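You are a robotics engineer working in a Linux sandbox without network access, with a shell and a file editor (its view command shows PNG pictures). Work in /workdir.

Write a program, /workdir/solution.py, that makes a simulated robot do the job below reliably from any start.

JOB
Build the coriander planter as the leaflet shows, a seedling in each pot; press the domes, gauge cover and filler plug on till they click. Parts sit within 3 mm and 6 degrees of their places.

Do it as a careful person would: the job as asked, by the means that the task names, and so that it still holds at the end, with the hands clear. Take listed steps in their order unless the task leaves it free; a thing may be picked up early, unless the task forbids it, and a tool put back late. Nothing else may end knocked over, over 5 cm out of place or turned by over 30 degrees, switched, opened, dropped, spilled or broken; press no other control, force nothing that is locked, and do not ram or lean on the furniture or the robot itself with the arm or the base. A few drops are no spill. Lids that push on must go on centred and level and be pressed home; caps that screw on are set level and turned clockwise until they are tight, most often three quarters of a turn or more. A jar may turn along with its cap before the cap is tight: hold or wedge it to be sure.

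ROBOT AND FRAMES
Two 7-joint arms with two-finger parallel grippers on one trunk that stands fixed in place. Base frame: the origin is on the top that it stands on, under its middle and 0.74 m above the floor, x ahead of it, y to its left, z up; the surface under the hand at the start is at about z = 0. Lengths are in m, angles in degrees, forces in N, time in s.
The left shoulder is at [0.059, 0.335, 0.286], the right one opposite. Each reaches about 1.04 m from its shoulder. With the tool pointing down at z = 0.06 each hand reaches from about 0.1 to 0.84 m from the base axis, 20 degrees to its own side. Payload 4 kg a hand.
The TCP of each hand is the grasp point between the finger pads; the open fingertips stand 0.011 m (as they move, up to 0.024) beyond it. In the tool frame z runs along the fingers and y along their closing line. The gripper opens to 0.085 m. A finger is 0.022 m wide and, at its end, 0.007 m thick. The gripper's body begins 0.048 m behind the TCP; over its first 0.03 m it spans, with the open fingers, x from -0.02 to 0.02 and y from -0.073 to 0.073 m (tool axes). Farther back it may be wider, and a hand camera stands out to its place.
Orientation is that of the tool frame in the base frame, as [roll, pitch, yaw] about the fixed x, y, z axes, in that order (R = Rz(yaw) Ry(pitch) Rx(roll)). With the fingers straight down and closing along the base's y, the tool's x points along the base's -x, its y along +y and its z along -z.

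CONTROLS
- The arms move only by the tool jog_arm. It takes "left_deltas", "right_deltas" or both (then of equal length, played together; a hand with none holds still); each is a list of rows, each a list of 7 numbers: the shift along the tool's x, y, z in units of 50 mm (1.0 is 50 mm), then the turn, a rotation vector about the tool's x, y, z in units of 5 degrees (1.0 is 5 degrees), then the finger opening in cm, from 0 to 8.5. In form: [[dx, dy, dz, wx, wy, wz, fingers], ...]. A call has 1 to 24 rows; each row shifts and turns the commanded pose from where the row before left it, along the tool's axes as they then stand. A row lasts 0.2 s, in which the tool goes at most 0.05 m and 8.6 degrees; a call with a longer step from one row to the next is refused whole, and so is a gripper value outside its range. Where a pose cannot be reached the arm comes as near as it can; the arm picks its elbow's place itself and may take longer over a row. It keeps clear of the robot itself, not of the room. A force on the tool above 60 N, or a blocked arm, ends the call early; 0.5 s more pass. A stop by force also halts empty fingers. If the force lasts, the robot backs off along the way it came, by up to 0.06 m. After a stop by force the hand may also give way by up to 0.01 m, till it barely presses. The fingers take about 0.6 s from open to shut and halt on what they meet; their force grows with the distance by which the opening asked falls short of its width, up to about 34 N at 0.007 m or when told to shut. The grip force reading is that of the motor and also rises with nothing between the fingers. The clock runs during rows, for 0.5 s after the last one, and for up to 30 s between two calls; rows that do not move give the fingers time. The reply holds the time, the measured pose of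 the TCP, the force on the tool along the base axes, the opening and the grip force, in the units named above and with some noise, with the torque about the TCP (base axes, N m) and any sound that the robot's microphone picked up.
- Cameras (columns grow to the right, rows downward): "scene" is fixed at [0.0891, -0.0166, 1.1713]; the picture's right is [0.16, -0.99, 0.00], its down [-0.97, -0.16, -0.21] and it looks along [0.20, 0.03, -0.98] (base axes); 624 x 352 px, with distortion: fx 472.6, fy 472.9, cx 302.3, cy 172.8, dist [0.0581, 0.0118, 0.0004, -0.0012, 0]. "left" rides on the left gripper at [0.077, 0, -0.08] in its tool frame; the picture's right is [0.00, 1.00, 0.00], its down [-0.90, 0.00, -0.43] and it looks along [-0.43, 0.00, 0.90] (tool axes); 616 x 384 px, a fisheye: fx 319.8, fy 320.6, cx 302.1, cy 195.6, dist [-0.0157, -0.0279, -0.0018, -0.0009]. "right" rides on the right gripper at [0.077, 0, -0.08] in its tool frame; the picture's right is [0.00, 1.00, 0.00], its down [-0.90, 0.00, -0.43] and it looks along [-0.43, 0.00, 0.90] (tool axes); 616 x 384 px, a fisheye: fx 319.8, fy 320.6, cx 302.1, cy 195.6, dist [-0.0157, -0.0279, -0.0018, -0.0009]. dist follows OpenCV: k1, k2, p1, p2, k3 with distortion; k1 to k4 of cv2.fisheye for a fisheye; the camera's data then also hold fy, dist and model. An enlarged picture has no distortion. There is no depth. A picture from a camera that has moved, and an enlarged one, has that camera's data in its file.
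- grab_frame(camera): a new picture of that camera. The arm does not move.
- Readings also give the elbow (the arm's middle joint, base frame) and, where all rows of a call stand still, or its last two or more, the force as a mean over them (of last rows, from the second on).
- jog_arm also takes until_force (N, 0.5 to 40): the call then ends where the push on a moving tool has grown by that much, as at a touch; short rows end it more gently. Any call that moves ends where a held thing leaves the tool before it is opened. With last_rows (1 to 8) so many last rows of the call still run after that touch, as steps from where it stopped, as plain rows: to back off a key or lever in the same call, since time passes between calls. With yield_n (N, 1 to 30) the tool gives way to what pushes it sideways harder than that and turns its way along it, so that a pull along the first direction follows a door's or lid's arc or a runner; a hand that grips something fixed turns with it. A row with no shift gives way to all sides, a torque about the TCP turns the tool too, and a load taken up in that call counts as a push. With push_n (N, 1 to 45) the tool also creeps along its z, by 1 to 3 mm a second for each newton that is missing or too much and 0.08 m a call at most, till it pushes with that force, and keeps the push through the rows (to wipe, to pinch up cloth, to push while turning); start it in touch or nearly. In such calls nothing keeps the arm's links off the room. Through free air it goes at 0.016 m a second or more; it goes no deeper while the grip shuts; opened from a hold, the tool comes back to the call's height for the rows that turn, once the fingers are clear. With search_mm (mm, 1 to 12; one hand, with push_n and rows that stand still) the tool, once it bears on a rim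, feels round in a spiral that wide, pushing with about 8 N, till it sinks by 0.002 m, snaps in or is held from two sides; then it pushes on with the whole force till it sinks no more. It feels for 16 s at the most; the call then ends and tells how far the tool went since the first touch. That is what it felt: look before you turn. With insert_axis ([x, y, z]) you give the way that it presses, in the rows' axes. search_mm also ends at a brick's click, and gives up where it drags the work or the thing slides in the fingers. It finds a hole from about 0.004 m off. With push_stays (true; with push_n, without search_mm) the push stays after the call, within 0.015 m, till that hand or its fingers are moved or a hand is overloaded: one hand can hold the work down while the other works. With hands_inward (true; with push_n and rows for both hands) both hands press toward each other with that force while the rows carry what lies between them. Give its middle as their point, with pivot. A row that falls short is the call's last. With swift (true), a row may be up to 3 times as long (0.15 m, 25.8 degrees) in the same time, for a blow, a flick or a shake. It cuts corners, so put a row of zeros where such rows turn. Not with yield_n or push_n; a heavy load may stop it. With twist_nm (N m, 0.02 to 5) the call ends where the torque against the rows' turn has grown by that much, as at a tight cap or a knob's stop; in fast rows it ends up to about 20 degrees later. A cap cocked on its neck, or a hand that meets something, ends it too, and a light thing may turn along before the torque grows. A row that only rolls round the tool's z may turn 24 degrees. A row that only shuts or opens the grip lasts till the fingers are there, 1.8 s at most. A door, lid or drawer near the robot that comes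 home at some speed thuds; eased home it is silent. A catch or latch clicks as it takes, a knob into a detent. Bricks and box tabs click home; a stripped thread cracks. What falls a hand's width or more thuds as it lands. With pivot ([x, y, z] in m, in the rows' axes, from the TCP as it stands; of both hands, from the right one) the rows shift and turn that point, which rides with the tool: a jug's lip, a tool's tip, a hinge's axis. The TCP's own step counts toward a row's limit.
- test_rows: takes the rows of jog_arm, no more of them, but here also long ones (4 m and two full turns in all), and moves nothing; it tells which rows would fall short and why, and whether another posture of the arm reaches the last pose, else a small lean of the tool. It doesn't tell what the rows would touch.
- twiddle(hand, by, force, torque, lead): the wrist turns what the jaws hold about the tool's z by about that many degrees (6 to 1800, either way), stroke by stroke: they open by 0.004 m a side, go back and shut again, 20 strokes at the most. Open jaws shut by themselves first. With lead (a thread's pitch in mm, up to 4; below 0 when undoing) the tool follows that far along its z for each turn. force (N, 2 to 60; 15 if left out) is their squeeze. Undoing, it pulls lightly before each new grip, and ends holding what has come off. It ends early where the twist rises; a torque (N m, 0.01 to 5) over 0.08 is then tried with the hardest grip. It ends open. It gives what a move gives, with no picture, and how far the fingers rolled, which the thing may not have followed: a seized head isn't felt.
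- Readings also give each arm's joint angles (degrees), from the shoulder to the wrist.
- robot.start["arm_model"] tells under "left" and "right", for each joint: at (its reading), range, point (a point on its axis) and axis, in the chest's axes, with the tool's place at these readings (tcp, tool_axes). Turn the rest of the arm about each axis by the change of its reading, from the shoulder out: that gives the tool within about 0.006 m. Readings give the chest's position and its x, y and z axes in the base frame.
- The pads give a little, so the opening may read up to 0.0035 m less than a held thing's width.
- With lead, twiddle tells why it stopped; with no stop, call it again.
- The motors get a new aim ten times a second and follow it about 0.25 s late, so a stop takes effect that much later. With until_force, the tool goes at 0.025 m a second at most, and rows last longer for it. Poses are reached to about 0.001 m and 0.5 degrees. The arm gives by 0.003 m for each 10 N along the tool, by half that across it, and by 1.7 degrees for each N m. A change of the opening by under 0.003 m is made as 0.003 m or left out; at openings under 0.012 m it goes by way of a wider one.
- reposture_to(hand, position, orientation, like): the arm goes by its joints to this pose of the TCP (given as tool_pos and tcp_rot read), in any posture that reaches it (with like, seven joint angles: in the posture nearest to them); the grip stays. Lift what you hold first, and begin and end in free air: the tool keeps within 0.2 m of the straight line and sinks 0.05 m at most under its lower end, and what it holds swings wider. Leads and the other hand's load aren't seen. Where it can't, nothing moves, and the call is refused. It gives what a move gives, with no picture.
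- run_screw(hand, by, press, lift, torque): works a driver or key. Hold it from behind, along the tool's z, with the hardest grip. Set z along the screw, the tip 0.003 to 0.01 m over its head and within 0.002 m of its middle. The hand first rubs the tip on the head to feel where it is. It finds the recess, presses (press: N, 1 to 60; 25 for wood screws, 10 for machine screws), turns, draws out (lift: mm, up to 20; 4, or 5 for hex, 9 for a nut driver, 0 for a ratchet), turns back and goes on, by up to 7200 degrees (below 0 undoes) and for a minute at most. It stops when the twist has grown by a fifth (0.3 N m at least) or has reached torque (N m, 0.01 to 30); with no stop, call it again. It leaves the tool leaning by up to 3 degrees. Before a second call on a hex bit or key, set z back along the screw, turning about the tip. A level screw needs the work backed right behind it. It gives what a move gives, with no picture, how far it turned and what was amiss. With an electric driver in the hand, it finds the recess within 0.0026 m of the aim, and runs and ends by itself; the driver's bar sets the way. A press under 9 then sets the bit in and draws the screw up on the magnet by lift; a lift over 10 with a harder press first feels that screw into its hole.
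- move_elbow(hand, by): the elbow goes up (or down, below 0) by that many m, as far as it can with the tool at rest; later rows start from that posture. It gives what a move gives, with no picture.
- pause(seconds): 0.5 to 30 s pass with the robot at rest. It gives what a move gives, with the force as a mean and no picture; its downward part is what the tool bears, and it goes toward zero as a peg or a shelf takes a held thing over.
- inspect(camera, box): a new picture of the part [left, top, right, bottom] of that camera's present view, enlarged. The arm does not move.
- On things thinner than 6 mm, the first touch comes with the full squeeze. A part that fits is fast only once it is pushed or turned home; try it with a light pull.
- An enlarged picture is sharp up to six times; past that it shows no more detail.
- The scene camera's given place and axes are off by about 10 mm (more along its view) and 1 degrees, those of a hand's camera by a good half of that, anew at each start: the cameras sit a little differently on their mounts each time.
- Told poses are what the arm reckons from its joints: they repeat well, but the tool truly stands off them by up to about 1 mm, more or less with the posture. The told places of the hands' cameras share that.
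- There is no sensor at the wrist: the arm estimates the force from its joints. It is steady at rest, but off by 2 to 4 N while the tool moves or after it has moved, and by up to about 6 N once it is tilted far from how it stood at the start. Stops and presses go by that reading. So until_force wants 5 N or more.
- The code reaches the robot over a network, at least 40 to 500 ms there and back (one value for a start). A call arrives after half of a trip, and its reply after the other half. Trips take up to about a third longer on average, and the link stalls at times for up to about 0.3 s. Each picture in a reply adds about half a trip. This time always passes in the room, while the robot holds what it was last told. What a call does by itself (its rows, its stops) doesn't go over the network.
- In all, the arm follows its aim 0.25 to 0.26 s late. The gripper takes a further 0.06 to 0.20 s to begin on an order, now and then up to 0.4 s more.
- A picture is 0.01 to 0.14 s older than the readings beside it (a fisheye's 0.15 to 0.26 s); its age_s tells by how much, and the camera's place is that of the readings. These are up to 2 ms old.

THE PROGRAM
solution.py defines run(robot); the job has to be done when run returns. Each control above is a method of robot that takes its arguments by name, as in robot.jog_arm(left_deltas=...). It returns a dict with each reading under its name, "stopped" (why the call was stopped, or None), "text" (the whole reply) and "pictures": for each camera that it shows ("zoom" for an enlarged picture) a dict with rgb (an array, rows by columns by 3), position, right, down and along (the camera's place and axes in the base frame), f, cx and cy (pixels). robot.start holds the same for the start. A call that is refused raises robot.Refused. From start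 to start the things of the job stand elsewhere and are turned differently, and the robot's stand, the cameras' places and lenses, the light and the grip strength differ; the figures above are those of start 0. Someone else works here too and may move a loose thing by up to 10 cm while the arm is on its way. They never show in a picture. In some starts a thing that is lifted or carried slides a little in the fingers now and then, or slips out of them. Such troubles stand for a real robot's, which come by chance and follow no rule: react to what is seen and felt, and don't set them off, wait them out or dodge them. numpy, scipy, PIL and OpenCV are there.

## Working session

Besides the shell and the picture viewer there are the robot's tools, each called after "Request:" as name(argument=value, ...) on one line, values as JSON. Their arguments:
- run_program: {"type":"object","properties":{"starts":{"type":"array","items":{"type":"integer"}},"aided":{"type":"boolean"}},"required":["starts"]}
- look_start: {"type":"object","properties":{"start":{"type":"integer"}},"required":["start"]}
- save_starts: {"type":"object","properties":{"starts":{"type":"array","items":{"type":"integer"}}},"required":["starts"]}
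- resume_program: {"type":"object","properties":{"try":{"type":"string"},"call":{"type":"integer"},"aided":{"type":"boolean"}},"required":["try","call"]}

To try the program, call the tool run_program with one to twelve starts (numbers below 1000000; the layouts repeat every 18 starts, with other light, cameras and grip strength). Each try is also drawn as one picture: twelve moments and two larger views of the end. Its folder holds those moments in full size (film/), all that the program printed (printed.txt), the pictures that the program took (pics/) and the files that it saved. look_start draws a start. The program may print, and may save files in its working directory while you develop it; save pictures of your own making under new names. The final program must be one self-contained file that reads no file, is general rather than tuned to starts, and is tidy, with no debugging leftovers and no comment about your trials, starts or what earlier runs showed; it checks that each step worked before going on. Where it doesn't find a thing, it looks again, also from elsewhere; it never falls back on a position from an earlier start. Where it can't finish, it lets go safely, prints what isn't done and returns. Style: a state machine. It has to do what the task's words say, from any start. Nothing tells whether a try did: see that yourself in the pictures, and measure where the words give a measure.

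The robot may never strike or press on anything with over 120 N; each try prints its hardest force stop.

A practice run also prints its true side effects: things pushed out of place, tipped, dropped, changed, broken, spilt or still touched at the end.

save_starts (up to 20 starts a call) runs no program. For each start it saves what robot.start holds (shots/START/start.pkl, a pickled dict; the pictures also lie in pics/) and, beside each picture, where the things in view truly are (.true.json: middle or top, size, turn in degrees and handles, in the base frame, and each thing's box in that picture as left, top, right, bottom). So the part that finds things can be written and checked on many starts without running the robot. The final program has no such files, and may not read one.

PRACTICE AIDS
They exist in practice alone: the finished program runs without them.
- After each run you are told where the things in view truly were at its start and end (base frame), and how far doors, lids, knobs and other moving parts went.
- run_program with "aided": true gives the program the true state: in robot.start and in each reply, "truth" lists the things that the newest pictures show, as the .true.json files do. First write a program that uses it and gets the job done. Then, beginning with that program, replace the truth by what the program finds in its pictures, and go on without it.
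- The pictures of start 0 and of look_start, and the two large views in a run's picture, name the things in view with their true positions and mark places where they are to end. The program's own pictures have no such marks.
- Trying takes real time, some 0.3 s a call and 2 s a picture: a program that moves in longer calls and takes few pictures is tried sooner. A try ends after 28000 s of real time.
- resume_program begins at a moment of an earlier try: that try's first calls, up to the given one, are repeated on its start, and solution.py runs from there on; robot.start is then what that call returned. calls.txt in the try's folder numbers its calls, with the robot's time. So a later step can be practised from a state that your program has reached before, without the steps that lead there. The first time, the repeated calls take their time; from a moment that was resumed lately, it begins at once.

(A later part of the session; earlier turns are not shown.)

```bash
cd /workdir; cat src/a_geom.py src/b_kin.py src/c_shapes.py
```

```text
"""Builds the coriander planter of the leaflet with two arms and their hand cameras."""
from contextlib import suppress
from dataclasses import dataclass, replace
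from enum import Enum
from functools import lru_cache

import cv2
import numpy as np
from scipy.spatial.transform import Rotation

HANDS = ("left", "right")
EX, EY, UP = np.eye(3)
MM = 0.001


class Setback(Exception):
    """A step did not go as planned."""


# ---------------------------------------------------------------- geometry

def unit(v):
    v = np.asarray(v, float)
    return v / np.maximum(np.linalg.norm(v, axis=-1, keepdims=True), 1e-12)


def turn(axis, degrees):
    """Rotation matrices about one axis, for one angle or an array of them."""
    x, y, z = axis
    k = np.array([[0, -z, y], [z, 0, -x], [-y, x, 0]])
    a = np.radians(degrees)[..., None, None]
    return np.eye(3) + np.sin(a) * k + (1 - np.cos(a)) * (k @ k)


def from_rotvec(w):
    return Rotation.from_rotvec(w).as_matrix()


def to_rotvec(R):
    return Rotation.from_matrix(R).as_rotvec()


def angle_between(a, b):
    return float(np.degrees(np.arccos(np.clip(unit(a) @ unit(b), -1, 1))))


def heading(degrees):
    a = np.radians(degrees)
    return np.stack([np.cos(a), np.sin(a), 0 * a], -1)


def heading_of(v):
    return float(np.degrees(np.arctan2(v[1], v[0])))


def righting(a, b):
    """The least rotation that takes one direction to another."""
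    return from_rotvec(unit(np.cross(a, b)) * np.radians(angle_between(a, b)))


def frame_about(axis):
    """A rotation whose third column is the axis."""
    x = unit(np.cross(EY if abs(axis[1]) < 0.9 else EX, axis))
    return np.stack([x, np.cross(axis, x), axis], 1)


def tool_down(yaw):
    """Fingers straight down; the camera, which rides on the tool's +x, looks toward the heading."""
    return turn(UP, yaw) @ np.diag([-1.0, 1.0, -1.0])


@dataclass
class Pose:
    p: np.ndarray
    R: np.ndarray

    def __matmul__(self, other):
        R = self.R @ other.R
        return Pose(self.p + self.R @ other.p, 1.5 * R - 0.5 * R @ R.T @ R)  # squared up, lest rounding errors grow

    def inverse(self):
        return Pose(-self.R.T @ self.p, self.R.T)

    def apply(self, points):
        return np.asarray(points, float) @ self.R.T + self.p

    def local(self, points):
        return (np.asarray(points, float) - self.p) @ self.R

    def shifted(self, by):
        return Pose(self.p + by, self.R)

    def nudged(self, step):
        """Moved by a shift and a rotation vector, both in its own axes."""
        return self @ Pose(np.asarray(step[:3], float), from_rotvec(step[3:6]))

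    @property
    def axis(self):
        return self.R[:, 2]


def apart(a, b):
    """The distance and the angle in degrees between two poses."""
    return np.linalg.norm(a.p - b.p), np.degrees(np.arccos(np.clip(((a.R * b.R).sum() - 1) / 2, -1, 1)))


def between(a, b, step, degrees):
    """Poses from a (left out) to b on a straight line, no farther apart than step and degrees."""
    w = to_rotvec(a.R.T @ b.R)
    n = int(max(1, np.ceil(np.linalg.norm(b.p - a.p) / step), np.ceil(np.degrees(np.linalg.norm(w)) / degrees)))
    return [Pose(a.p + (b.p - a.p) * i / n, a.R @ from_rotvec(w * i / n)) for i in range(1, n + 1)]


# ---------------------------------------------------------------- kinematics

def zyz(R):
    """Both sets of z-y-z angles of a stack of rotations, in degrees: shape (..., 2, 3)."""
    a = np.degrees(np.arctan2(R[..., 1, 2], R[..., 0, 2]))
    b = np.degrees(np.arccos(np.clip(R[..., 2, 2], -1, 1)))
    c = np.degrees(np.arctan2(R[..., 2, 1], -R[..., 2, 0]))
    return np.stack([np.stack([a, b, c], -1), np.stack([a + 180, -b, c + 180], -1)], -2)


class Chain:
    """One arm's joints, from the model that the robot tells."""

    def __init__(self, start, hand):
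        model = start["arm_model"][hand]
        chest = Pose(np.array(start["chest position"]), np.array(start["chest axes"]).T)
        self.limits = np.array(model["range"])
        self.axes = unit(np.array(model["axis"]) @ chest.R.T)
        self.points = chest.apply(model["point"])
        self.tool = chest @ Pose(np.array(model["tcp"]), Rotation.from_matrix(np.array(model["tool_axes"]).T).as_matrix())
        p, R, axes, points = self.forward(-np.array(model["at"]))
        self.tool, self.axes, self.points = Pose(p, R), axes, points
        self.signs = np.sign(axes[:, 1] + axes[:, 2])
        self.shoulder = np.array([*points[0, :2], points[1, 2]])
        self.upper, self.fore, self.hand = np.diff([points[1, 2], points[3, 2], points[5, 2], p[2]])

    def forward(self, q):
        """TCP, tool axes, joint axes and joint points for one posture or a stack of them."""
        q = np.asarray(q, float)
        R = np.broadcast_to(np.eye(3), q.shape[:-1] + (3, 3))
        t = np.zeros(q.shape[:-1] + (3,))
        axes, points = [], []
        for i, (axis, point) in enumerate(zip(self.axes, self.points)):
            axes.append(R @ axis)
            points.append(R @ point + t)
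            R = R @ turn(axis, q[..., i])
            t = points[-1] - R @ point
        return R @ self.tool.p + t, R @ self.tool.R, np.stack(axes, -2), np.stack(points, -2)

    def pose(self, q):
        return Pose(*self.forward(q)[:2])

    def margin(self, q):
        """Degrees left to the nearest joint limit or to a straight elbow; the elbow's bend is foreseen well and may come closer."""
        left = np.minimum(q - self.limits[:, 0], self.limits[:, 1] - q) * (1, 1, 1, 3, 1, 1, 1)
        return np.minimum(left.min(-1), q[..., 3] - 10)

    def settle(self, q, p, R, rounds=3):
        """The nearest postures that reach the poses, as the arm itself would take them, and how far they miss."""
        q = np.array(q, float)
        for _ in range(rounds):
            at, axes_at, axes, points = self.forward(q)
            D = R @ np.swapaxes(axes_at, -1, -2)
            w = 0.5 * np.stack([D[..., 2, 1] - D[..., 1, 2], D[..., 0, 2] - D[..., 2, 0], D[..., 1, 0] - D[..., 0, 1]], -1)
            miss = np.concatenate([p - at, w], -1)
            J = np.concatenate([np.cross(axes, at[..., None, :] - points), axes], -1)
            step = J @ np.linalg.solve(np.swapaxes(J, -1, -2) @ J + 1e-5 * np.eye(6), miss[..., None])
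            q += np.clip(np.degrees(step[..., 0]), -25, 25)
        return q, np.linalg.norm(miss * [1, 1, 1, 0.2, 0.2, 0.2], axis=-1)

    def follow(self, q, poses):
        """Postures along a line of poses from one posture or a stack, and whether each follows it smoothly."""
        q = np.array(q, float)
        path, good = [], np.ones(q.shape[:-1], bool)
        for pose in poses:
            new, miss = self.settle(q, pose.p, pose.R)
            good &= (miss < 0.001) & (np.abs(new - q).max(-1) < 22)
            path.append(new)
            q = new
        return np.stack(path, -2), good

    def postures(self, p, R, swivels=np.arange(-90, 91, 15.0)):
        """Rough postures for a stack of poses, shape (poses, choices, 7); NaN where out of reach."""
        line = p - self.hand * R[..., 2] - self.shoulder
        d = np.linalg.norm(line, axis=-1)[:, None, None]
        n = unit(line)[:, None]
        along = (self.upper ** 2 - self.fore ** 2 + d ** 2) / (2 * d)
        off = np.sqrt(np.maximum(self.upper ** 2 - along ** 2, 1e-9))
        up = unit(UP - n * n[..., 2:] + 1e-6)
        s = np.radians(swivels)[:, None]
        upper = unit(along * n + off * (np.cos(s) * up + np.sin(s) * np.cross(n, up)))
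        fore = unit(line[:, None] - self.upper * upper)
        hinge = unit(np.cross(upper, fore))
        q = np.zeros((len(p), len(swivels), 2, 2, 7))
        q[..., :3] = zyz(np.stack([np.cross(hinge, upper), hinge, upper], -1))[:, :, :, None]
        q[..., 3] = np.degrees(np.arccos(np.clip((upper * fore).sum(-1), -1, 1)))[:, :, None, None]
        q[..., 4:] = zyz(np.stack([np.cross(hinge, fore), hinge, fore], -2) @ (R @ self.tool.R.T)[:, None])[:, :, None]
        q = (q * self.signs + 180) % 360 - 180
        q[np.abs(along[:, 0, 0]) >= self.upper] = np.nan
        return q.reshape(len(p), -1, 7)



# ---------------------------------------------------------------- solids

@dataclass
class Solid:
    """A box (radius 0) or a cylinder about its z (no half sizes in x and y)."""
    pose: Pose
    half: np.ndarray
    radius: float = 0.0

    def moved(self, pose):
        return Solid(pose @ self.pose, self.half, self.radius)

    def grown(self, by):
        return Solid(self.pose, self.half + by * (UP if self.radius else np.ones(3)), self.radius and self.radius + by)

    def distance(self, points):
        q = np.abs(self.pose.local(points)) - self.half
        across = np.hypot(*np.maximum(q[:, :2], 0).T) + np.minimum(q[:, :2].max(1), 0) - self.radius
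        return np.hypot(np.maximum(across, 0), np.maximum(q[:, 2], 0)) + np.minimum(np.maximum(across, q[:, 2]), 0)

    def hides(self, points, eye):
        """Which of the points it hides from the eye."""
        a = self.pose.local(points)
        d = self.pose.local(eye) - a + 1e-12
        bound = np.sign(d) * (self.half + self.radius * (EX + EY))
        enter, leave = ((-bound - a) / d).max(1), ((bound - a) / d).min(1)
        if self.radius:
            dd, ad, aa = ((u[:, :2] * v[:, :2]).sum(1) for u, v in ((d, d), (a, d), (a, a)))
            root = np.sqrt(np.maximum(ad ** 2 - dd * (aa - self.radius ** 2), 0))
            enter, leave = np.maximum(enter, (-ad - root) / dd), np.minimum(leave, (-ad + root) / dd)
        return np.minimum(leave, 1) > np.maximum(enter, 0)


def box(x, y, z):
    """A box from its three spans in mm."""
    spans = np.array([x, y, z]) * MM
    return Solid(Pose(spans.mean(1), np.eye(3)), np.abs(np.diff(spans)[:, 0]) / 2)


def rod(a, b, radius):
    a, b = np.asarray(a, float), np.asarray(b, float)
    return Solid(Pose((a + b) / 2, frame_about(unit(b - a))), UP * np.linalg.norm(b - a) / 2, radius)


def peg(x, y, z, radius):
    """An upright cylinder, in mm."""
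    return rod(np.array([x, y, z[0]]) * MM, np.array([x, y, z[1]]) * MM, radius * MM)


def clearance(solids, balls, limit=0.05):
    """Least room between the solids and each stack of balls (x, y, z, radius), up to the limit."""
    flat = balls.reshape(-1, 4)
    centres, radii = np.ascontiguousarray(flat[:, :3]), flat[:, 3]
    squares, room = (centres ** 2).sum(1), np.full(len(flat), limit)
    for solid in solids:
        p, reach = solid.pose.p, np.linalg.norm(solid.half) + solid.radius + limit
        near = np.flatnonzero(squares - 2 * (centres @ p) + p @ p < (reach + radii) ** 2)
        if len(near):
            room[near] = np.minimum(room[near], solid.distance(centres[near]) - radii[near])
    return room.reshape(balls.shape[:-1]).min(-1)


def hidden(solids, points, eye):
    return np.any([np.zeros(len(points), bool)] + [solid.hides(points, eye) for solid in solids], 0)


def carried(balls, p, R):
    """Balls given in a frame, for one pose of that frame or a stack."""
    centres = balls[:, :3] @ np.swapaxes(R, -1, -2) + p[..., None, :]
    return np.concatenate([centres, np.broadcast_to(balls[:, 3:], centres.shape[:-1] + (1,))], -1)


def filled(solid, most=0.02):
    """Balls that fill a solid; flat ones are filled with balls no farther apart than the given spacing."""
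    size = solid.half + solid.radius * (EX + EY)
    r = size.min()
    if solid.radius > r:
        centres = [(solid.radius - r) * heading(a) for a in range(0, 360, 30)]
    else:
        counts = np.ceil(2 * (size - r) / max(1.5 * r, most)).astype(int) + 1
        centres = np.stack(np.meshgrid(*[np.linspace(r - s, s - r, n) for s, n in zip(size, counts)]), -1).reshape(-1, 3)
    return np.c_[solid.pose.apply(centres), np.full(len(centres), r)]


# ---------------------------------------------------------------- the hand

def fingertip(gap):
    """How far the fingertips stand beyond the TCP."""
    return np.sqrt(0.0575 ** 2 - (gap / 2 - 0.0055) ** 2) - 0.033


def finger_solids(gap):
    g, tip = gap / MM / 2, fingertip(gap) / MM
    low = (58 + g / 7, -61 - g * g / 75)
    links = [((g + 3.75, tip - 3.75), (g + 3.75, tip - 34), 3.75, 11), ((g + 8, tip - 13), (g + 8, tip - 40), 6, 11),
             ((g + 7, tip - 44), (g + 25.5, tip - 48.5), 6.5, 14), ((g + 25.5, tip - 48.5), low, 6.5, 14),
             ((13, -75), (g + 7, tip - 44), 6.5, 19.5), (low, (31, -81), 7, 14)]
    solids = []
    for side in (1, -1):
        for a, b, thick, wide in links:
            a, b = (np.array([0, side * y, z]) * MM for y, z in (a, b))
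            along = unit(b - a)
            half = np.array([wide * MM, thick * MM, np.linalg.norm(b - a) / 2 + thick * MM])
            solids.append(Solid(Pose((a + b) / 2, np.stack([EX, np.cross(along, EX), along], 1)), half))
    return solids + [box((-20, 20), (-24, 24), (-78, -48))]


PALM = np.array([(0, -20, -88, 24), (0, 20, -88, 24), (-16, 0, -88, 22), (16, 0, -88, 22), (0, 0, -118, 42), (0, 0, -150, 42),
                 (0, 0, -185, 42), (-38, 0, -94, 22), (-38, 0, -110, 22), (81, 0, -98, 24), (55, 0, -115, 20),
                 (56, -24, -151, 27), (56, 0, -151, 27), (56, 24, -151, 27)]) * MM


@lru_cache(maxsize=None)
def hand_balls(gap):
    corners = [(x, side * (gap / 2 + y), fingertip(gap), 0) for x in (-0.011, 0.011) for y in (0, 0.0075) for side in (1, -1)]
    return np.vstack([filled(solid, 0.008 if solid.half[1] < 0.005 else 0.016) for solid in finger_solids(gap)] + [corners, PALM])
```

```bash
cd /workdir; cat src/d_kinds.py src/e_x_find.py
```

```text
# ---------------------------------------------------------------- the things of the job

def circle(x, y, z, radius, count=72):
    """Points of a level circle, from mm."""
    return (np.array([x, y, z]) + radius * heading(np.arange(count) * 360 / count)) * MM


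def corners(solid):
    return solid.pose.apply(np.stack(np.meshgrid(*[(-h, h) for h in solid.half]), -1).reshape(-1, 3))


@dataclass
class Piece:
    """A convex piece whose outline shows in pictures; or an opening, of which one side or both show."""
    points: np.ndarray
    colour: str = ""
    opening: bool = False
    side: int = 0


@dataclass(eq=False)
class Kind:
    """A shape in its own frame: the origin is the middle of its foot and z is its axis."""
    name: str
    pieces: list
    solids: list
    opaque: list
    skin: np.ndarray = None

    def __post_init__(self):
        self.round = self.skin is not None
        self.height = max(piece.points[:, 2].max() for piece in self.pieces)
        self.balls = np.vstack([filled(solid) for solid in self.solids])

    def squeezed(self, ratio):
        """The shape as it looks in a grip that narrows it along its y."""
        pieces = [replace(piece, points=piece.points * (1, ratio, 1)) for piece in self.pieces]
        return replace(self, pieces=pieces, opaque=[replace(solid, radius=solid.radius * ratio) for solid in self.opaque])


def lathed(name, profiles, openings=(), clear=(), extra=()):
    """A round part, from the (height, radius) profile in mm of each of its coloured pieces."""
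    pieces = [Piece(np.vstack([circle(0, 0, h, r) for h, r in profile]), colour) for colour, profile in profiles]
    pieces += [Piece(circle(0, 0, h, r), opening=True) for h, r in openings]
    solids = [peg(0, 0, (profile[0][0], profile[-1][0]), max(r for _, r in profile)) for _, profile in profiles]
    opaque = [peg(0, 0, (h0 + 0.3, h1 - 0.3), min(r0, r1) - 0.3) for i, (_, profile) in enumerate(profiles) if i not in clear
              for (h0, r0), (h1, r1) in zip(profile, profile[1:])]
    skin = [circle(0, 0, h, r, 24) for _, profile in profiles for a, b in zip(profile, profile[1:])
            for h, r in np.linspace(a, b, int(b[0] - a[0]) // 6 + 2)]
    return Kind(name, pieces, solids + list(extra), opaque + [solid.grown(-0.004) for solid in extra], np.vstack(skin))


WICK = lathed("wick", [("orange", [(0, 5), (1, 6), (35, 6), (36, 5)])])
FLOAT = lathed("float", [("white", [(0, 6), (2, 7.5), (75, 7.5)]), ("red", [(75, 7.5), (107, 7.5), (110, 5.5)])])
PLUG = lathed("filler plug", [("green", [(0, 9), (1, 9.7), (10, 9.7)]), ("green", [(10, 14.7), (21.4, 14.7), (24.3, 12.8)])])
COVER = lathed("gauge cover", [("milky", [(0, 15), (46, 14.6)]), ("blue", [(46, 14.5), (49, 14.5), (52, 12.4)])], clear=[0])
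POT = lathed("pot", [("black", [(0, 17.9), (36, 21.8)]), ("black", [(36, 28), (39.2, 28)]),
                     ("black", [(39.2, 23.35), (49.5, 23.35), (51, 22.3)])], openings=[(51, 20.3)])
SEEDLING = lathed("seedling", [("brown", [(0, 12), (3, 13.5), (45, 17.7), (56.5, 17.3)])], openings=[(56.5, 17.3)],
                  extra=[peg(0, 0, (66, 95), 19)])
DOME = lathed("dome", [("milky", [(0, 28.2), (4, 28.2)]), ("milky", [(4, 26.9), (67, 26.1), (73.7, 24.2), (77, 16.5)])], clear=[0, 1])

# The angle of a lying part's axis from the vertical, and the height of its middle.
LYING = {WICK: (90, 6 * MM), FLOAT: (90, 7.5 * MM), PLUG: (90, 14.5 * MM), COVER: (90, 14.3 * MM),
         POT: (77, 23 * MM), SEEDLING: (84, 15.7 * MM), DOME: (90.5, 26 * MM)}
FLAT_TOPPED = (POT, DOME, COVER, PLUG)
STATIONS = (-126, -60, 6, 72)
GAUGE, FILLER = (136, 24), (136, -24)


def make_deck():
    plate, handle, collar = box((-170, 170), (-55, 55), (8, 12)), box((-40, 40), (40, 50), (12, 32)), peg(*GAUGE, (12, 22), 11.5)
    pieces = [Piece(corners(box((-170, 170), (-55, 55), (10.4, 12))), "white"), Piece(corners(handle.grown(-0.0006)), "white")]
    for x, y, r in [(u, 0, 22.65) for u in STATIONS] + [(*FILLER, 10.2)]:
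        pieces += [Piece(circle(x, y, z, r), "white", True, side) for z, side in ((12, 1), (10.4, -1))]
    pieces.append(Piece(circle(*GAUGE, 21.8, 8.75), opening=True))
    return Kind("deck", pieces, [plate, handle, collar, box((-164, 164), (-49, 49), (0, 8))], [handle.grown(-0.001)])


def make_tank():
    def rim(x, y, z):
        return np.vstack([circle(i * (x - 6), j * (y - 6), z, 6, 24) for i in (1, -1) for j in (1, -1)])

    walls = [box((-170, 170), (50 * s, 55 * s), (0, 70)) for s in (1, -1)] + [box((165 * s, 170 * s), (-55, 55), (0, 70)) for s in (1, -1)]
    pieces = [Piece(np.vstack([rim(169.3, 54.3, 0), rim(169.7, 54.7, 66.7)]), "teal")]
    pieces += [Piece(circle(u, 0, 17, r), "white", opening) for u in STATIONS for r, opening in ((7.4, True), (10, False))]
    solids = walls + [box((-165, 165), (-50, 50), (0, 6))] + [peg(u, 0, (6, 17), 10) for u in STATIONS]
    return Kind("tank", pieces, solids, [wall.grown(-0.0015).moved(Pose(-0.0035 * UP, np.eye(3))) for wall in walls])


DECK, TANK = make_deck(), make_tank()
SLAB = box((-170, 170), (-420, 420), (0, 12))
BOARD = Kind("board", [Piece(corners(SLAB), "grey")], [SLAB], [])


@dataclass(eq=False)
class Thing:
    """A kind at a pose, and how well the pictures bore it out."""
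    kind: Kind
    pose: Pose
    belief: float = 0.0

    @property
    def middle(self):
        return self.pose.apply(UP * self.kind.height / 2)

    def solids(self):
        return [solid.moved(self.pose) for solid in self.kind.solids]

    def points(self):
        return self.pose.apply(np.vstack([piece.points[::3] for piece in self.kind.pieces]))


# ---------------------------------------------------------------- the leaflet

@dataclass(eq=False)
class Seat:
    """A part's place on its host (mm); how far above it the fit begins, the part is free to move sideways, and it is let go."""
    kind: Kind
    host: "Seat" = None
    place: tuple = (0, 0, 0)
    entry: float = 0
    free: float = 0
    clicks: bool = False
    release: float = 0
    part: Thing = None

    def pose(self, above=0):
        return self.host.part.pose @ Pose((np.array(self.place) + above * UP) * MM, np.eye(3))


def leaflet_seats():
    """The seats in the order of the leaflet's steps."""
    tank = Seat(TANK)
    wicks = [Seat(WICK, tank, (u, 0, 6), 11, 11) for u in STATIONS]
    deck = Seat(DECK, tank, (0, 0, 62), 8, 8)
    fittings = [Seat(FLOAT, deck, (*GAUGE, -56), 78, 78), Seat(PLUG, deck, (*FILLER, 2), 10, 10, True),
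                Seat(COVER, deck, (*GAUGE, 12), 10, 42, True)]
    pots = [Seat(POT, deck, (u, 0, -24), 36, 36) for u in STATIONS]
    seedlings = [Seat(SEEDLING, pot, (0, 0, 4), 47, 47, release=3.5) for pot in pots]
    domes = [Seat(DOME, pot, (0, 0, 39.2), 12, 60, True) for pot in pots]
    return [tank, *wicks, deck, *fittings, *pots, *seedlings, *domes]


# ---------------------------------------------------------------- the workplace

TABLE = box((-2000, 2000), (-2000, 2000), (-100, 0))
POST = [peg(0, 0, (0, 80), 46), box((-117, 68), (-32, 32), (70, 112)), rod((-0.015, 0, 0.11), (-0.165, 0.01, 0.72), 0.025)]
UNSEEN = [box((0, 2000), (-2000, 2000), (0, 130)), box((620, 2000), (-2000, 2000), (0, 280)),
          box((680, 2000), (-2000, 2000), (0, 2000)), box((-2000, 2000), (-2000, -585), (0, 2000))]

# These stand in the board's frame.
WALLS = [box((370, 2000), (-2000, 2000), (0, 2000)), box((-2000, 2000), (-2000, -600), (0, 2000))]
LEAFLET = [box((0, 25), (-220, 220), (0, 315)).moved(Pose(0.188 * EX, turn(EY, 29.5))), box((185, 372), (-220, 220), (0, 3))]
HOLDERS = [peg(x, -325, (12, 24), 10.5) for x in (-125, -44, 38, 119)] + [peg(-90, -385, (12, 32), 12.5)]
TABLE_TOP = (-0.4, -0.59), (0.36, 0.58)


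class Scene:
    """What is known to be on the table."""

    def __init__(self):
        self.board, self.seats, self.loose, self.mirages = None, leaflet_seats(), [], []

    def fitted(self):
        return [seat.part for seat in self.seats if seat.part]

    def carrier(self):
        """The part of the planter that takes the next ones: the tank, and later the deck."""
        return [part for part in self.fitted() if not part.kind.round][-1]

    def wanted(self, kind):
        return sum(seat.kind is kind and seat.part is None for seat in self.seats)

    def move_planter(self, by):
        for part in self.fitted():
            part.pose = by @ part.pose

    def table_top(self):
        return [self.board.pose.apply((*corner, 0))[:2] for corner in TABLE_TOP]

    def is_over_planter(self, point):
        return (np.abs(self.carrier().pose.local(point)[:2]) < (0.17, 0.055)).all()

    def on_board(self, solids):
        return [solid.moved(self.board.pose) for solid in solids]

    def floor(self):
        return [TABLE] + self.on_board([SLAB]) if self.board else []

    def standing(self, without=(), holders=True):
        """The solids of all that stands on the table."""
        if self.board is None:
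            return UNSEEN + POST
        things = [thing for thing in self.fitted() + self.loose if thing not in without]
        return POST + self.on_board(WALLS + LEAFLET + HOLDERS * holders) + [solid for thing in things for solid in thing.solids()]

    def solids(self, without=()):
        return self.floor() + self.standing(without)

    def ground(self, points):
        """The height of what a part would rest on at each of the points."""
        z = np.zeros(points.shape[:-1])
        for thing in [self.board] + self.fitted() + self.loose:
            if not thing.kind.round:
                local = thing.pose.local(points)
                inside = (np.abs(local[..., :2]) < thing.kind.pieces[0].points.max(0)[:2]).all(-1)
                z[inside] = thing.pose.p[2] + (0.006 if thing.kind is TANK else 0.012)
        return z


# ---------------------------------------------------------------- finding things

LIKELY, SURE = 0.41, 0.62
CLEAR = {TANK: 0.3, DECK: 0.5}


def bearings_of(kind):
    """The ways in which a part may rest: standing, and lying."""
    pitch, height = LYING[kind]
    return [[(np.eye(3), kind.height / 2)] + [(turn(EY, 180), kind.height / 2)] * (kind in FLAT_TOPPED),
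            [(turn(UP, a) @ turn(EY, pitch), height) for a in range(0, 180 if kind is WICK else 360, 15)]]


def is_lying(thing):
    return bool(abs(thing.pose.axis[2]) < 0.8)


def resting(thing, ground):
    """The part set down on the ground under it, as a guess."""
    kind, axis = thing.kind, thing.pose.axis
    if not kind.round:
        return Guess(thing, thing.pose, (20, 20, 0.7, 0.2, 0.2, 5))
    if is_lying(thing):
        skin, spread = thing.pose.apply(kind.skin), (20, 20, 3, 0, 8, 30)
        over = (skin[:, 2] - ground(skin)).min() + (kind is not WICK) * MM
    else:
        thing, spread = posed(kind, thing.middle, np.eye(3) if axis[2] > 0 else turn(EY, 180)), (20, 20, 0.7, 0.3, 0.3, 0)
        over = thing.middle[2] - kind.height / 2 - ground(thing.middle[None])[0]
    thing = Thing(kind, thing.pose.shifted(-UP * over))
    return Guess(thing, Pose(thing.middle, turn(UP, heading_of(axis))), spread)


def fit_resting(thing, views, ground, solids):
    """The part fitted to the views, with the belief that they give."""
    views = [view for view in views if view.frames(thing.middle, -20)]
    solids = near(solids, thing.middle, 0.15)
    for windows in ((8, 5), (3, 2, 1.5)):
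        thing, = refine([resting(thing, ground)], views, windows, solids)
    share, amount = support(thing, views, solids)
    usual = thing.pose.axis[2] > (0.8 if thing.kind is PLUG else -0.8)
    return Thing(thing.kind, thing.pose, share * min(1.0, 0.4 + amount) * (1.0 if usual else 0.85))


def variants(guess):
    """The pose, and those that look much like it."""
    flip = turn(UP, 180) if is_lying(guess) else turn(EY, 180)
    others = [flip @ guess.pose.R] * (guess.kind in FLAT_TOPPED) + [np.eye(3)] * (guess.kind is PLUG and is_lying(guess))
    return [guess] + [posed(guess.kind, guess.middle, R) for R in others]


def near(solids, point, distance):
    return [solid for solid in solids if solid.distance(point[None])[0] < distance]


def overlap(thing, solids):
    """Whether the part would reach well into any of the solids."""
    core = thing.middle + (thing.pose.apply(thing.kind.skin) - thing.middle) * 0.5
    return clearance(solids, np.c_[core, np.zeros(len(core))]) < 0


def in_plain_view(thing, views, solids):
    points = thing.points()
    return any((view.frames(points, 5) & ~hidden(view.blockers + solids, points + 0.02 * unit(view.camera.p - points), view.camera.p)).mean() > 0.85
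               for view in views)


def take_stock(scene, views, low, high):
    """Brings the list of loose parts up to date between two corners, from views of that area."""
    doubted = [part for part in scene.loose if part.kind.round and ((part.middle[:2] > low) & (part.middle[:2] < high)).all()
               and in_plain_view(part, views, scene.standing([part]))]
    found = [fit_resting(one, views, scene.ground, scene.solids([part])) for part in doubted for one in variants(part)]
    scene.loose = [part for part in scene.loose if part not in doubted]
    solids, taken = scene.solids(), scene.standing(holders=False)
    masked = [(view, view.free_ground(taken)) for view in views]
    spots = grid(low, high, 0.005, scene.ground)
    spots[clearance(taken, np.dstack([spots + 0.014 * UP, np.full(spots.shape[:2], 0.005)])[:, :, None]) < 0, 2] = -1
    for kind in LYING:
        if scene.wanted(kind):
            guesses = search(kind, masked, spots, 0.005, bearings_of(kind), min(scene.wanted(kind), len(views)) + 2)
            found += [fit_resting(one, views, scene.ground, solids) for guess in guesses for one in variants(guess)]
    for part in found:
        part.belief -= 0.12 * sum(other.kind is part.kind and np.linalg.norm(other.middle - part.middle) < 0.015 for other in scene.mirages)
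    for part in sorted(found, key=lambda part: -part.belief):
        missing = sum(other.kind is part.kind for other in scene.loose) < scene.wanted(part.kind)
        barred = [bounds(scene.seats[0].part)] * (part.kind is not WICK)
        if part.belief > (LIKELY if missing else SURE) and not overlap(part, taken + barred):
            scene.loose.append(part)
            taken = taken + part.solids()


def find_fixture(kind, views, middle, reach, height, solids=(), yaws=range(0, 360, 6)):
    """The board, the tank or the deck, roughly, from a search round a point."""
    masked = [(view, view.free_ground(list(solids))) for view in views]
    bearings = [(turn(UP, yaw), kind.height / 2) for yaw in yaws]
    found = search(kind, masked, grid(middle[:2] - reach, middle[:2] + reach, 0.01, lambda spots: height), 0.01, [bearings], 1)
    if not found:
        raise Setback(f"the {kind.name} is not in view")
    return found[0]


def level_guess(thing, spread=20):
    return Guess(thing, thing.pose, (spread, spread, 0.05, 0.03, 0.03, spread / 4))


def right_way_round(thing, views, solids=()):
    """The tank or the deck fitted to the views, as it is or end for end about its own middle or that of its stations."""
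    ways = [Pose(np.zeros(3), np.eye(3))] + [Pose(2 * about * MM * EX, turn(UP, 180)) for about in (0, np.mean(STATIONS))]
    fits = [refine([level_guess(Thing(thing.kind, thing.pose @ way))], views, (20, 12, 7, 4, 2, 1.5), solids)[0] for way in ways]
    for fit in fits:
        fit.belief = support(fit, views, solids)[0]
    return max(fits, key=lambda fit: fit.belief)


def find_again(thing, views, solids, strictness=1.0):
    """The tank or the deck fitted to the views, also if it has been moved."""
    fit = right_way_round(thing, views, solids)
    if fit.belief < CLEAR[thing.kind] * strictness:
        fit = right_way_round(find_fixture(thing.kind, views, thing.middle, 0.14, thing.pose.p[2], solids), views, solids)
    if fit.belief < CLEAR[thing.kind] * strictness:
        raise Setback(f"the {thing.kind.name} is not seen clearly")
    return fit


def calibrate(arm, views, fixtures):
    """Finds how the hand's camera sits, and the fixtures' poses with it."""
    for windows in ((20, 12, 7, 4, 2), (12, 7, 4, 2, 1.5), (4, 2, 1.5, 1.5)):
        fixtures = refine([level_guess(fixture) for fixture in fixtures], views, windows, calibrating=arm)
        fixtures = [right_way_round(fixture, views) for fixture in fixtures]
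    if any(fixture.belief < CLEAR[fixture.kind] for fixture in fixtures):
        arm.correction = np.zeros(6)
        raise Setback("the tank and the deck are not seen clearly")
    return fixtures


def bounds(thing):
    """A box round the whole of a thing."""
    points = np.vstack([piece.points for piece in thing.kind.pieces])
    return box(*np.stack([points.min(0), points.max(0)], 1) / MM).moved(thing.pose)


def find_board(views, fixtures):
    """The board under the tank and the deck."""
    solids = [bounds(fixture).grown(0.012) for fixture in fixtures]
    board = find_fixture(BOARD, views, np.mean([fixture.middle for fixture in fixtures], 0), 0.11, 0, solids, range(-6, 7, 2))
    return refine([level_guess(board)], views, (15, 8, 4, 2), solids)[0]
```

```bash
cd /workdir; cat src/e_vision.py
```

```text
# ---------------------------------------------------------------- seeing

# For each colour: weights of log red, green and blue, scaled so that a clear edge against the surroundings makes a step of 1.
CUES = {"orange": (2.5, -2, -0.5), "red": (1.5, -1.5, 0), "green": (-1.2, 2.4, -1.2), "blue": (0, -2.4, 2.4), "teal": (-2, 1, 1),
        "brown": (2.5, -3, -0.5), "black": (-0.7, -0.7, -0.7), "white": (0.8, 0.8, 0.8), "milky": (1, -2, 7), "grey": (5, -8, 3), "": (0, 0, 0)}


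def camera_pose(picture):
    axes = np.stack([picture["right"], picture["down"], picture["along"]], 1)
    return Pose(np.array(picture["position"], float), Rotation.from_matrix(axes).as_matrix())


def sample(image, uv):
    return cv2.remap(image, np.ascontiguousarray(uv, np.float32), None, cv2.INTER_LINEAR)


class View:
    """An enlarged picture of a hand's camera, with the solids that stood in its way."""

    def __init__(self, picture, arm, blockers):
        self.arm, self.blockers = arm, blockers
        self.told, self.f = camera_pose(picture), picture["f"]
        self.centre = np.array([picture["cx"], picture["cy"]], np.float32)
        self.image = cv2.GaussianBlur(picture["rgb"].astype(np.float32), (0, 0), 0.8) + 10
        self.size = np.array(self.image.shape[1::-1])

    @property
    def camera(self):
        return self.told.nudged(self.arm.correction)

    def pixels(self, local):
        return local[..., :2] * (self.f / np.maximum(local[..., 2:], 0.01)) + self.centre

    def project(self, points):
        return self.pixels(self.camera.local(points))

    def frames(self, points, border=0):
        uv = self.project(points)
        return ((uv > border) & (uv < self.size - 1 - border)).all(-1)

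    def normals(self, points, tangents):
        along = unit(self.project(points + tangents * MM) - self.project(points))
        return np.stack([along[:, 1], -along[:, 0]], 1)

    def free_ground(self, solids, height=0.035, step=8):
        """A mask of where the picture shows the level plane at that height."""
        camera = self.camera
        uv = np.stack(np.meshgrid(*[(np.arange(n // step) + 0.5) * step for n in self.size]), -1)
        rays = np.dstack([(uv - self.centre) / self.f, np.ones(uv.shape[:2])]) @ camera.R.T
        ground = camera.p + rays * ((height - camera.p[2]) / np.minimum(rays[..., 2:], -0.05))
        free = ~hidden(self.blockers + solids, ground.reshape(-1, 3), camera.p).reshape(uv.shape[:2])
        return cv2.resize(np.float32(free), tuple(self.size))

    def cue(self, colour, blur):
        return cv2.GaussianBlur(np.log(self.image) @ np.float32(CUES[colour]), (0, 0), blur)

    def stands_out(self, colour, free, layers, reach):
        """Which points of a grid lie, in any of its layers, within reach of a small patch of the colour."""
        scale = self.f / self.camera.p[2]
        patches = cv2.morphologyEx(self.cue(colour, 0.003 * scale), cv2.MORPH_TOPHAT, np.ones((int(0.08 * scale),) * 2))
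        patches = cv2.dilate(patches * free, np.ones((int(2 * reach * scale),) * 2))
        return np.max([sample(patches, self.project(layer)) for layer in layers], 0) > 0.6

    def slopes(self, colour, blur, free):
        """Where the colour's cue falls off, each edge as a vector no longer than 1; and where the view is free."""
        slope = np.dstack(np.gradient(self.cue(colour, blur))[::-1]) * np.float32(-2.5 * blur)
        slope /= np.sqrt((slope ** 2).sum(-1, keepdims=True) + 0.3)
        return np.dstack([slope * free[..., None], free])


def outline(kind, eye, count):
    """About so many points of the outline that an eye sees, their tangents and their pieces' numbers, in the kind's frame.

    Points with more of the same colour beside them get the number -1."""
    view = frame_about(unit(UP * kind.height / 2 - eye))

    def flat(points):
        seen = (points - eye) @ view
        return 1000 * seen[:, :2] / np.maximum(seen[:, 2:], 0.01)

    loops = []
    for piece in kind.pieces:
        order = cv2.convexHull(np.float32(flat(piece.points)), returnPoints=False)[:, 0]
        loops.append(piece.points[np.append(order, order[0])[::-1 if piece.opening else 1]])
    runs = [np.append(0, np.cumsum(np.linalg.norm(np.diff(loop, axis=0), axis=1))) for loop in loops]
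    spacing = sum(run[-1] for run in runs) / count
    found = []
    for i, (piece, loop, run) in enumerate(zip(kind.pieces, loops, runs)):
        n = int(max(run[-1] / spacing, count / 20, 4))
        at = (np.arange(n) + 0.5) * run[-1] / n
        j = np.searchsorted(run, at) - 1
        tangents = unit(loop[j + 1] - loop[j])
        points = loop[j] + tangents * (at - run[j])[:, None]
        number = np.full(n, i)
        for other, border in zip(kind.pieces, loops):
            if kind.round and other is not piece and other.colour == piece.colour != "":
                beside, border = flat(points + unit(np.cross(tangents, points - eye)) * MM), flat(border)
                a, b = np.diff(border, axis=0), beside[:, None] - border[:-1]
                number[(a[:, 0] * b[..., 1] > a[:, 1] * b[..., 0]).all(1)] = -1
        keep = piece.side * (np.cross(tangents, UP) * (eye - points)).sum(1) >= 0
        found.append((points[keep], tangents[keep], number[keep]))
    points, tangents, pieces = map(np.concatenate, zip(*found))
    keep = ~hidden(kind.opaque, points, eye)
    return points[keep], tangents[keep], pieces[keep]


@dataclass
class Edges:
    """The edges that a view shows near a thing's outline."""
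    view: View
    points: np.ndarray
    normals: np.ndarray
    found: np.ndarray
    offset: np.ndarray
    strength: np.ndarray
    colour: np.ndarray
    pieces: np.ndarray
    scale: float


def find_edges(view, thing, window, solids, count=120):
    """Looks across the thing's outline, this far to both sides, for the clearest edge."""
    eye = view.camera.p
    points, tangents, pieces = outline(thing.kind, thing.pose.local(eye), count)
    placed = thing.pose.apply(points)
    scale = view.f / np.linalg.norm(thing.middle - eye)
    reach = max(window * scale, 3.0)
    keep = view.frames(placed, reach / 2 + 3) & ~hidden(view.blockers + solids, placed + 1.5 * MM * unit(eye - placed), eye)
    if keep.sum() < 8:
        return None
    uv, normals = view.project(placed[keep]), view.normals(placed[keep], tangents[keep] @ thing.pose.R.T)
    step = max(reach / 14, 0.5)
    across = np.arange(-int(reach / step) - 2, int(reach / step) + 3) * step
    lines = uv[:, None] + across[:, None] * normals[:, None]
    aside = normals[:, None, ::-1] * (1, -1) * np.clip(0.0007 * scale, 1.2, 2.5)
    values = np.mean([sample(view.image, np.clip(lines + k * aside, 0, view.size - 1)) for k in range(-2, 3)], 0)
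    drop = (values[:, :-4] - values[:, 4:]) / values.mean(1, keepdims=True)
    cues = np.array([CUES[piece.colour] for piece in thing.kind.pieces] + [CUES[""]])[pieces[keep]]
    signed = (drop * cues[:, None]).sum(-1)
    plain = np.linalg.norm(drop, axis=-1)
    across = across[2:-2]
    merit = plain * (1 + np.tanh(4 * signed) * 0.6) * np.exp(-0.5 * (across / reach) ** 2)
    rows, best = np.arange(len(uv)), np.clip(merit.argmax(1), 1, len(across) - 2)
    a, b, c = (plain[rows, best + k] for k in (-1, 0, 1))
    offset = across[best] + step * np.clip(0.5 * (a - c) / np.minimum(a - 2 * b + c, -1e-6), -1, 1)
    colour = np.where(cues.any(1), signed[rows, best], np.nan)
    return Edges(view, points[keep], normals, uv + offset[:, None] * normals, offset, b, colour, pieces[keep], scale)


@dataclass
class Guess:
    """A thing's pose, with how far it may be off: three shifts (mm) and three turns (degrees) along a frame's axes."""
    thing: Thing
    frame: Pose
    spread: tuple

    def moved(self, step):
        return self.frame.nudged(step) @ self.frame.inverse() @ self.thing.pose


def refine(guesses, views, windows, solids=(), calibrating=None):
    """Moves the guesses onto the edges in the views, through ever narrower windows (mm); may also correct an arm's camera."""
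    spread = np.array([guess.spread for guess in guesses] + [(8, 8, 8, 1, 1, 1)] * bool(calibrating)) * np.repeat([MM, np.pi / 180], 3)
    free, x = np.flatnonzero(spread), np.zeros(spread.shape)
    if calibrating:
        x[-1] = calibrating.correction

    def misses(x):
        poses = [guess.moved(step) for guess, step in zip(guesses, x)]
        cameras = {view: view.told.nudged(x[-1]) for view in views} if calibrating else fixed
        return np.concatenate([((e.view.pixels(cameras[e.view].local(poses[i].apply(e.points))) - e.found) * e.normals).sum(1) for i, e in seen])

    fixed = {view: view.camera for view in views}
    for window in windows:
        seen = [(i, find_edges(view, Thing(guess.thing.kind, guess.moved(x[i])), window * MM, list(solids)))
                for i, guess in enumerate(guesses) for view in views]
        seen = [(i, e) for i, e in seen if e]
        if not seen:
            break
        width = np.concatenate([np.full(len(e.offset), max(window * MM * e.scale / 5, 0.6)) for _, e in seen])
        trust = np.concatenate([np.minimum(e.strength / 0.08, 1) ** 2 for _, e in seen]) / width ** 2 / 8
        miss = misses(x)
        J = np.stack([misses(x + 1e-5 * (np.arange(x.size) == k).reshape(x.shape)) - miss for k in free], 1) / 1e-5
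        prior, change = 1 / spread.flat[free] ** 2, np.zeros(len(free))
        for soft in (4, 2, 1, 1, 1):
            weight = trust / (1 + ((miss + J @ change) / (width * soft)) ** 2) ** 2
            change = -np.linalg.solve((J.T * weight) @ J + np.diag(prior), (J.T * weight) @ miss + prior * x.flat[free])
        x.flat[free] += change
        if calibrating:
            calibrating.correction = x[-1].copy()
    return [Thing(guess.thing.kind, guess.moved(step)) for guess, step in zip(guesses, x)]


def support(thing, views, solids=()):
    """The share of the thing's outline that the views show, colour by colour, and how many views' worth of it lay open."""
    seen = [e for e in (find_edges(view, thing, 3 * MM, list(solids)) for view in views) if e]
    if not seen:
        return 0.0, 0.0
    hits = np.concatenate([(np.abs(e.offset) < max(0.7 * MM * e.scale, 1.2)) * np.clip(e.strength / 0.03 - 0.5, 0, 1)
                           * np.where(np.isnan(e.colour), 1, np.clip(0.25 + e.colour * 4, 0, 1)) for e in seen])
    pieces = np.concatenate([e.pieces for e in seen])
    colours = np.array([piece.colour for piece in thing.kind.pieces])[pieces[pieces >= 0]]
    groups = [hits[pieces >= 0][colours == colour] for colour in set(colours)]
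    weights = [min(len(group), 25 * len(seen)) for group in groups]
    return sum(w * group.mean() for w, group in zip(weights, groups)) / (sum(weights) + 2), len(hits) / 100


def search(kind, views, spots, step, groups, count):
    """For each group of bearings the likeliest poses of a kind over a grid of spots; views come with their masks of free ground."""
    bearings = sum(groups, [])
    colours = np.array([piece.colour for piece in kind.pieces] + [""])
    likely = np.full(spots.shape[:2], not kind.round)
    for view, free in views if kind.round else []:
        layers = [spots + UP * min(kind.height * 0.8, 0.09), spots + UP * 0.015]
        likely |= view.stands_out(colours[colours != ""][-1], free, layers, 0.026 if kind in (COVER, FLOAT) else 0.008)
    likely &= spots[..., 2] >= 0
    cells = np.argwhere(likely)
    tiles = cells // 20 @ (1000, 1)
    total, seen = np.zeros((2, len(cells), len(bearings)), np.float32)
    for view, free in views:
        camera = view.camera
        slopes = {colour: view.slopes(colour, 0.55 * step * view.f / camera.p[2], free) for colour in set(colours) - {""}}
        shown = view.frames(spots[likely], -30)
        for tile in np.unique(tiles[shown]):
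            chosen = np.flatnonzero(shown & (tiles == tile))
            places = spots[tuple(cells[chosen].T)]
            middle, local = places.mean(0), np.float32(camera.local(places))
            outlines = [rough_outline(posed(kind, middle + UP * height, R), camera.p) for R, height in bearings]
            points, tangents, pieces = map(np.concatenate, zip(*outlines))
            owners = np.repeat(np.eye(len(bearings), dtype=np.float32), [len(one[0]) for one in outlines], 0)
            for colour, image in slopes.items():
                own = colours[pieces] == colour
                if own.any():
                    normals = np.float32(view.normals(points[own], tangents[own]))
                    values = sample(image, view.pixels(local[:, None] + np.float32((points[own] - middle) @ camera.R)))
                    total[chosen] += (values[..., 0] * normals[:, 0] + values[..., 1] * normals[:, 1]) @ owners[own]
                    seen[chosen] += values[..., 2] @ owners[own]
    found = []
    scores = np.split(total / (np.maximum(seen, 40) + 10), np.cumsum([len(group) for group in groups]), 1)
    for group, score in zip(groups, scores):
        best = np.zeros(likely.shape, np.float32)
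        best[likely] = score.max(1)
        peaks = np.flatnonzero(((best >= cv2.dilate(best, np.ones((7, 7)))) & (best > 0.2))[likely])
        peaks = peaks[np.argsort(-best[likely][peaks])][:count]
        found += [posed(kind, spots[tuple(cells[i])] + UP * group[k][1], group[k][0]) for i, k in zip(peaks, score[peaks].argmax(1))]
    return found


def grid(low, high, step, ground):
    spots = np.stack(np.meshgrid(*[np.arange(a, b, step) for a, b in zip(low[:2], high[:2])], [0.0], indexing="ij"), -1)[:, :, 0]
    spots[..., 2] = ground(spots)
    return spots


def posed(kind, middle, R):
    return Thing(kind, Pose(middle - R[:, 2] * kind.height / 2, R))


@lru_cache(maxsize=None)
def stock_outline(kind, slope, remove, round_about):
    eye = turn(UP, round_about) @ turn(EY, slope) @ UP * 1.3 ** remove + UP * kind.height / 2
    return outline(kind, eye, 120 if not kind.round else 48 + 16 * (len(kind.pieces) - 1))


def rough_outline(thing, eye):
    """The outline in the base frame, taken from a stock of outlines for similar views."""
    kind, pose = thing.kind, thing.pose
    x, y, z = pose.local(eye) - UP * kind.height / 2
    slope, about = np.degrees(np.arctan2(np.hypot(x, y), z)), np.degrees(np.arctan2(y, x))
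    remove = round(np.log(np.sqrt(x * x + y * y + z * z)) / np.log(1.3))
    if kind.round:
        pose, about = Pose(pose.p, pose.R @ turn(UP, about)), 0
    points, tangents, pieces = stock_outline(kind, round(slope / 6) * 6, remove, round(about / 30) * 30)
    return pose.apply(points), tangents @ pose.R.T, pieces
```

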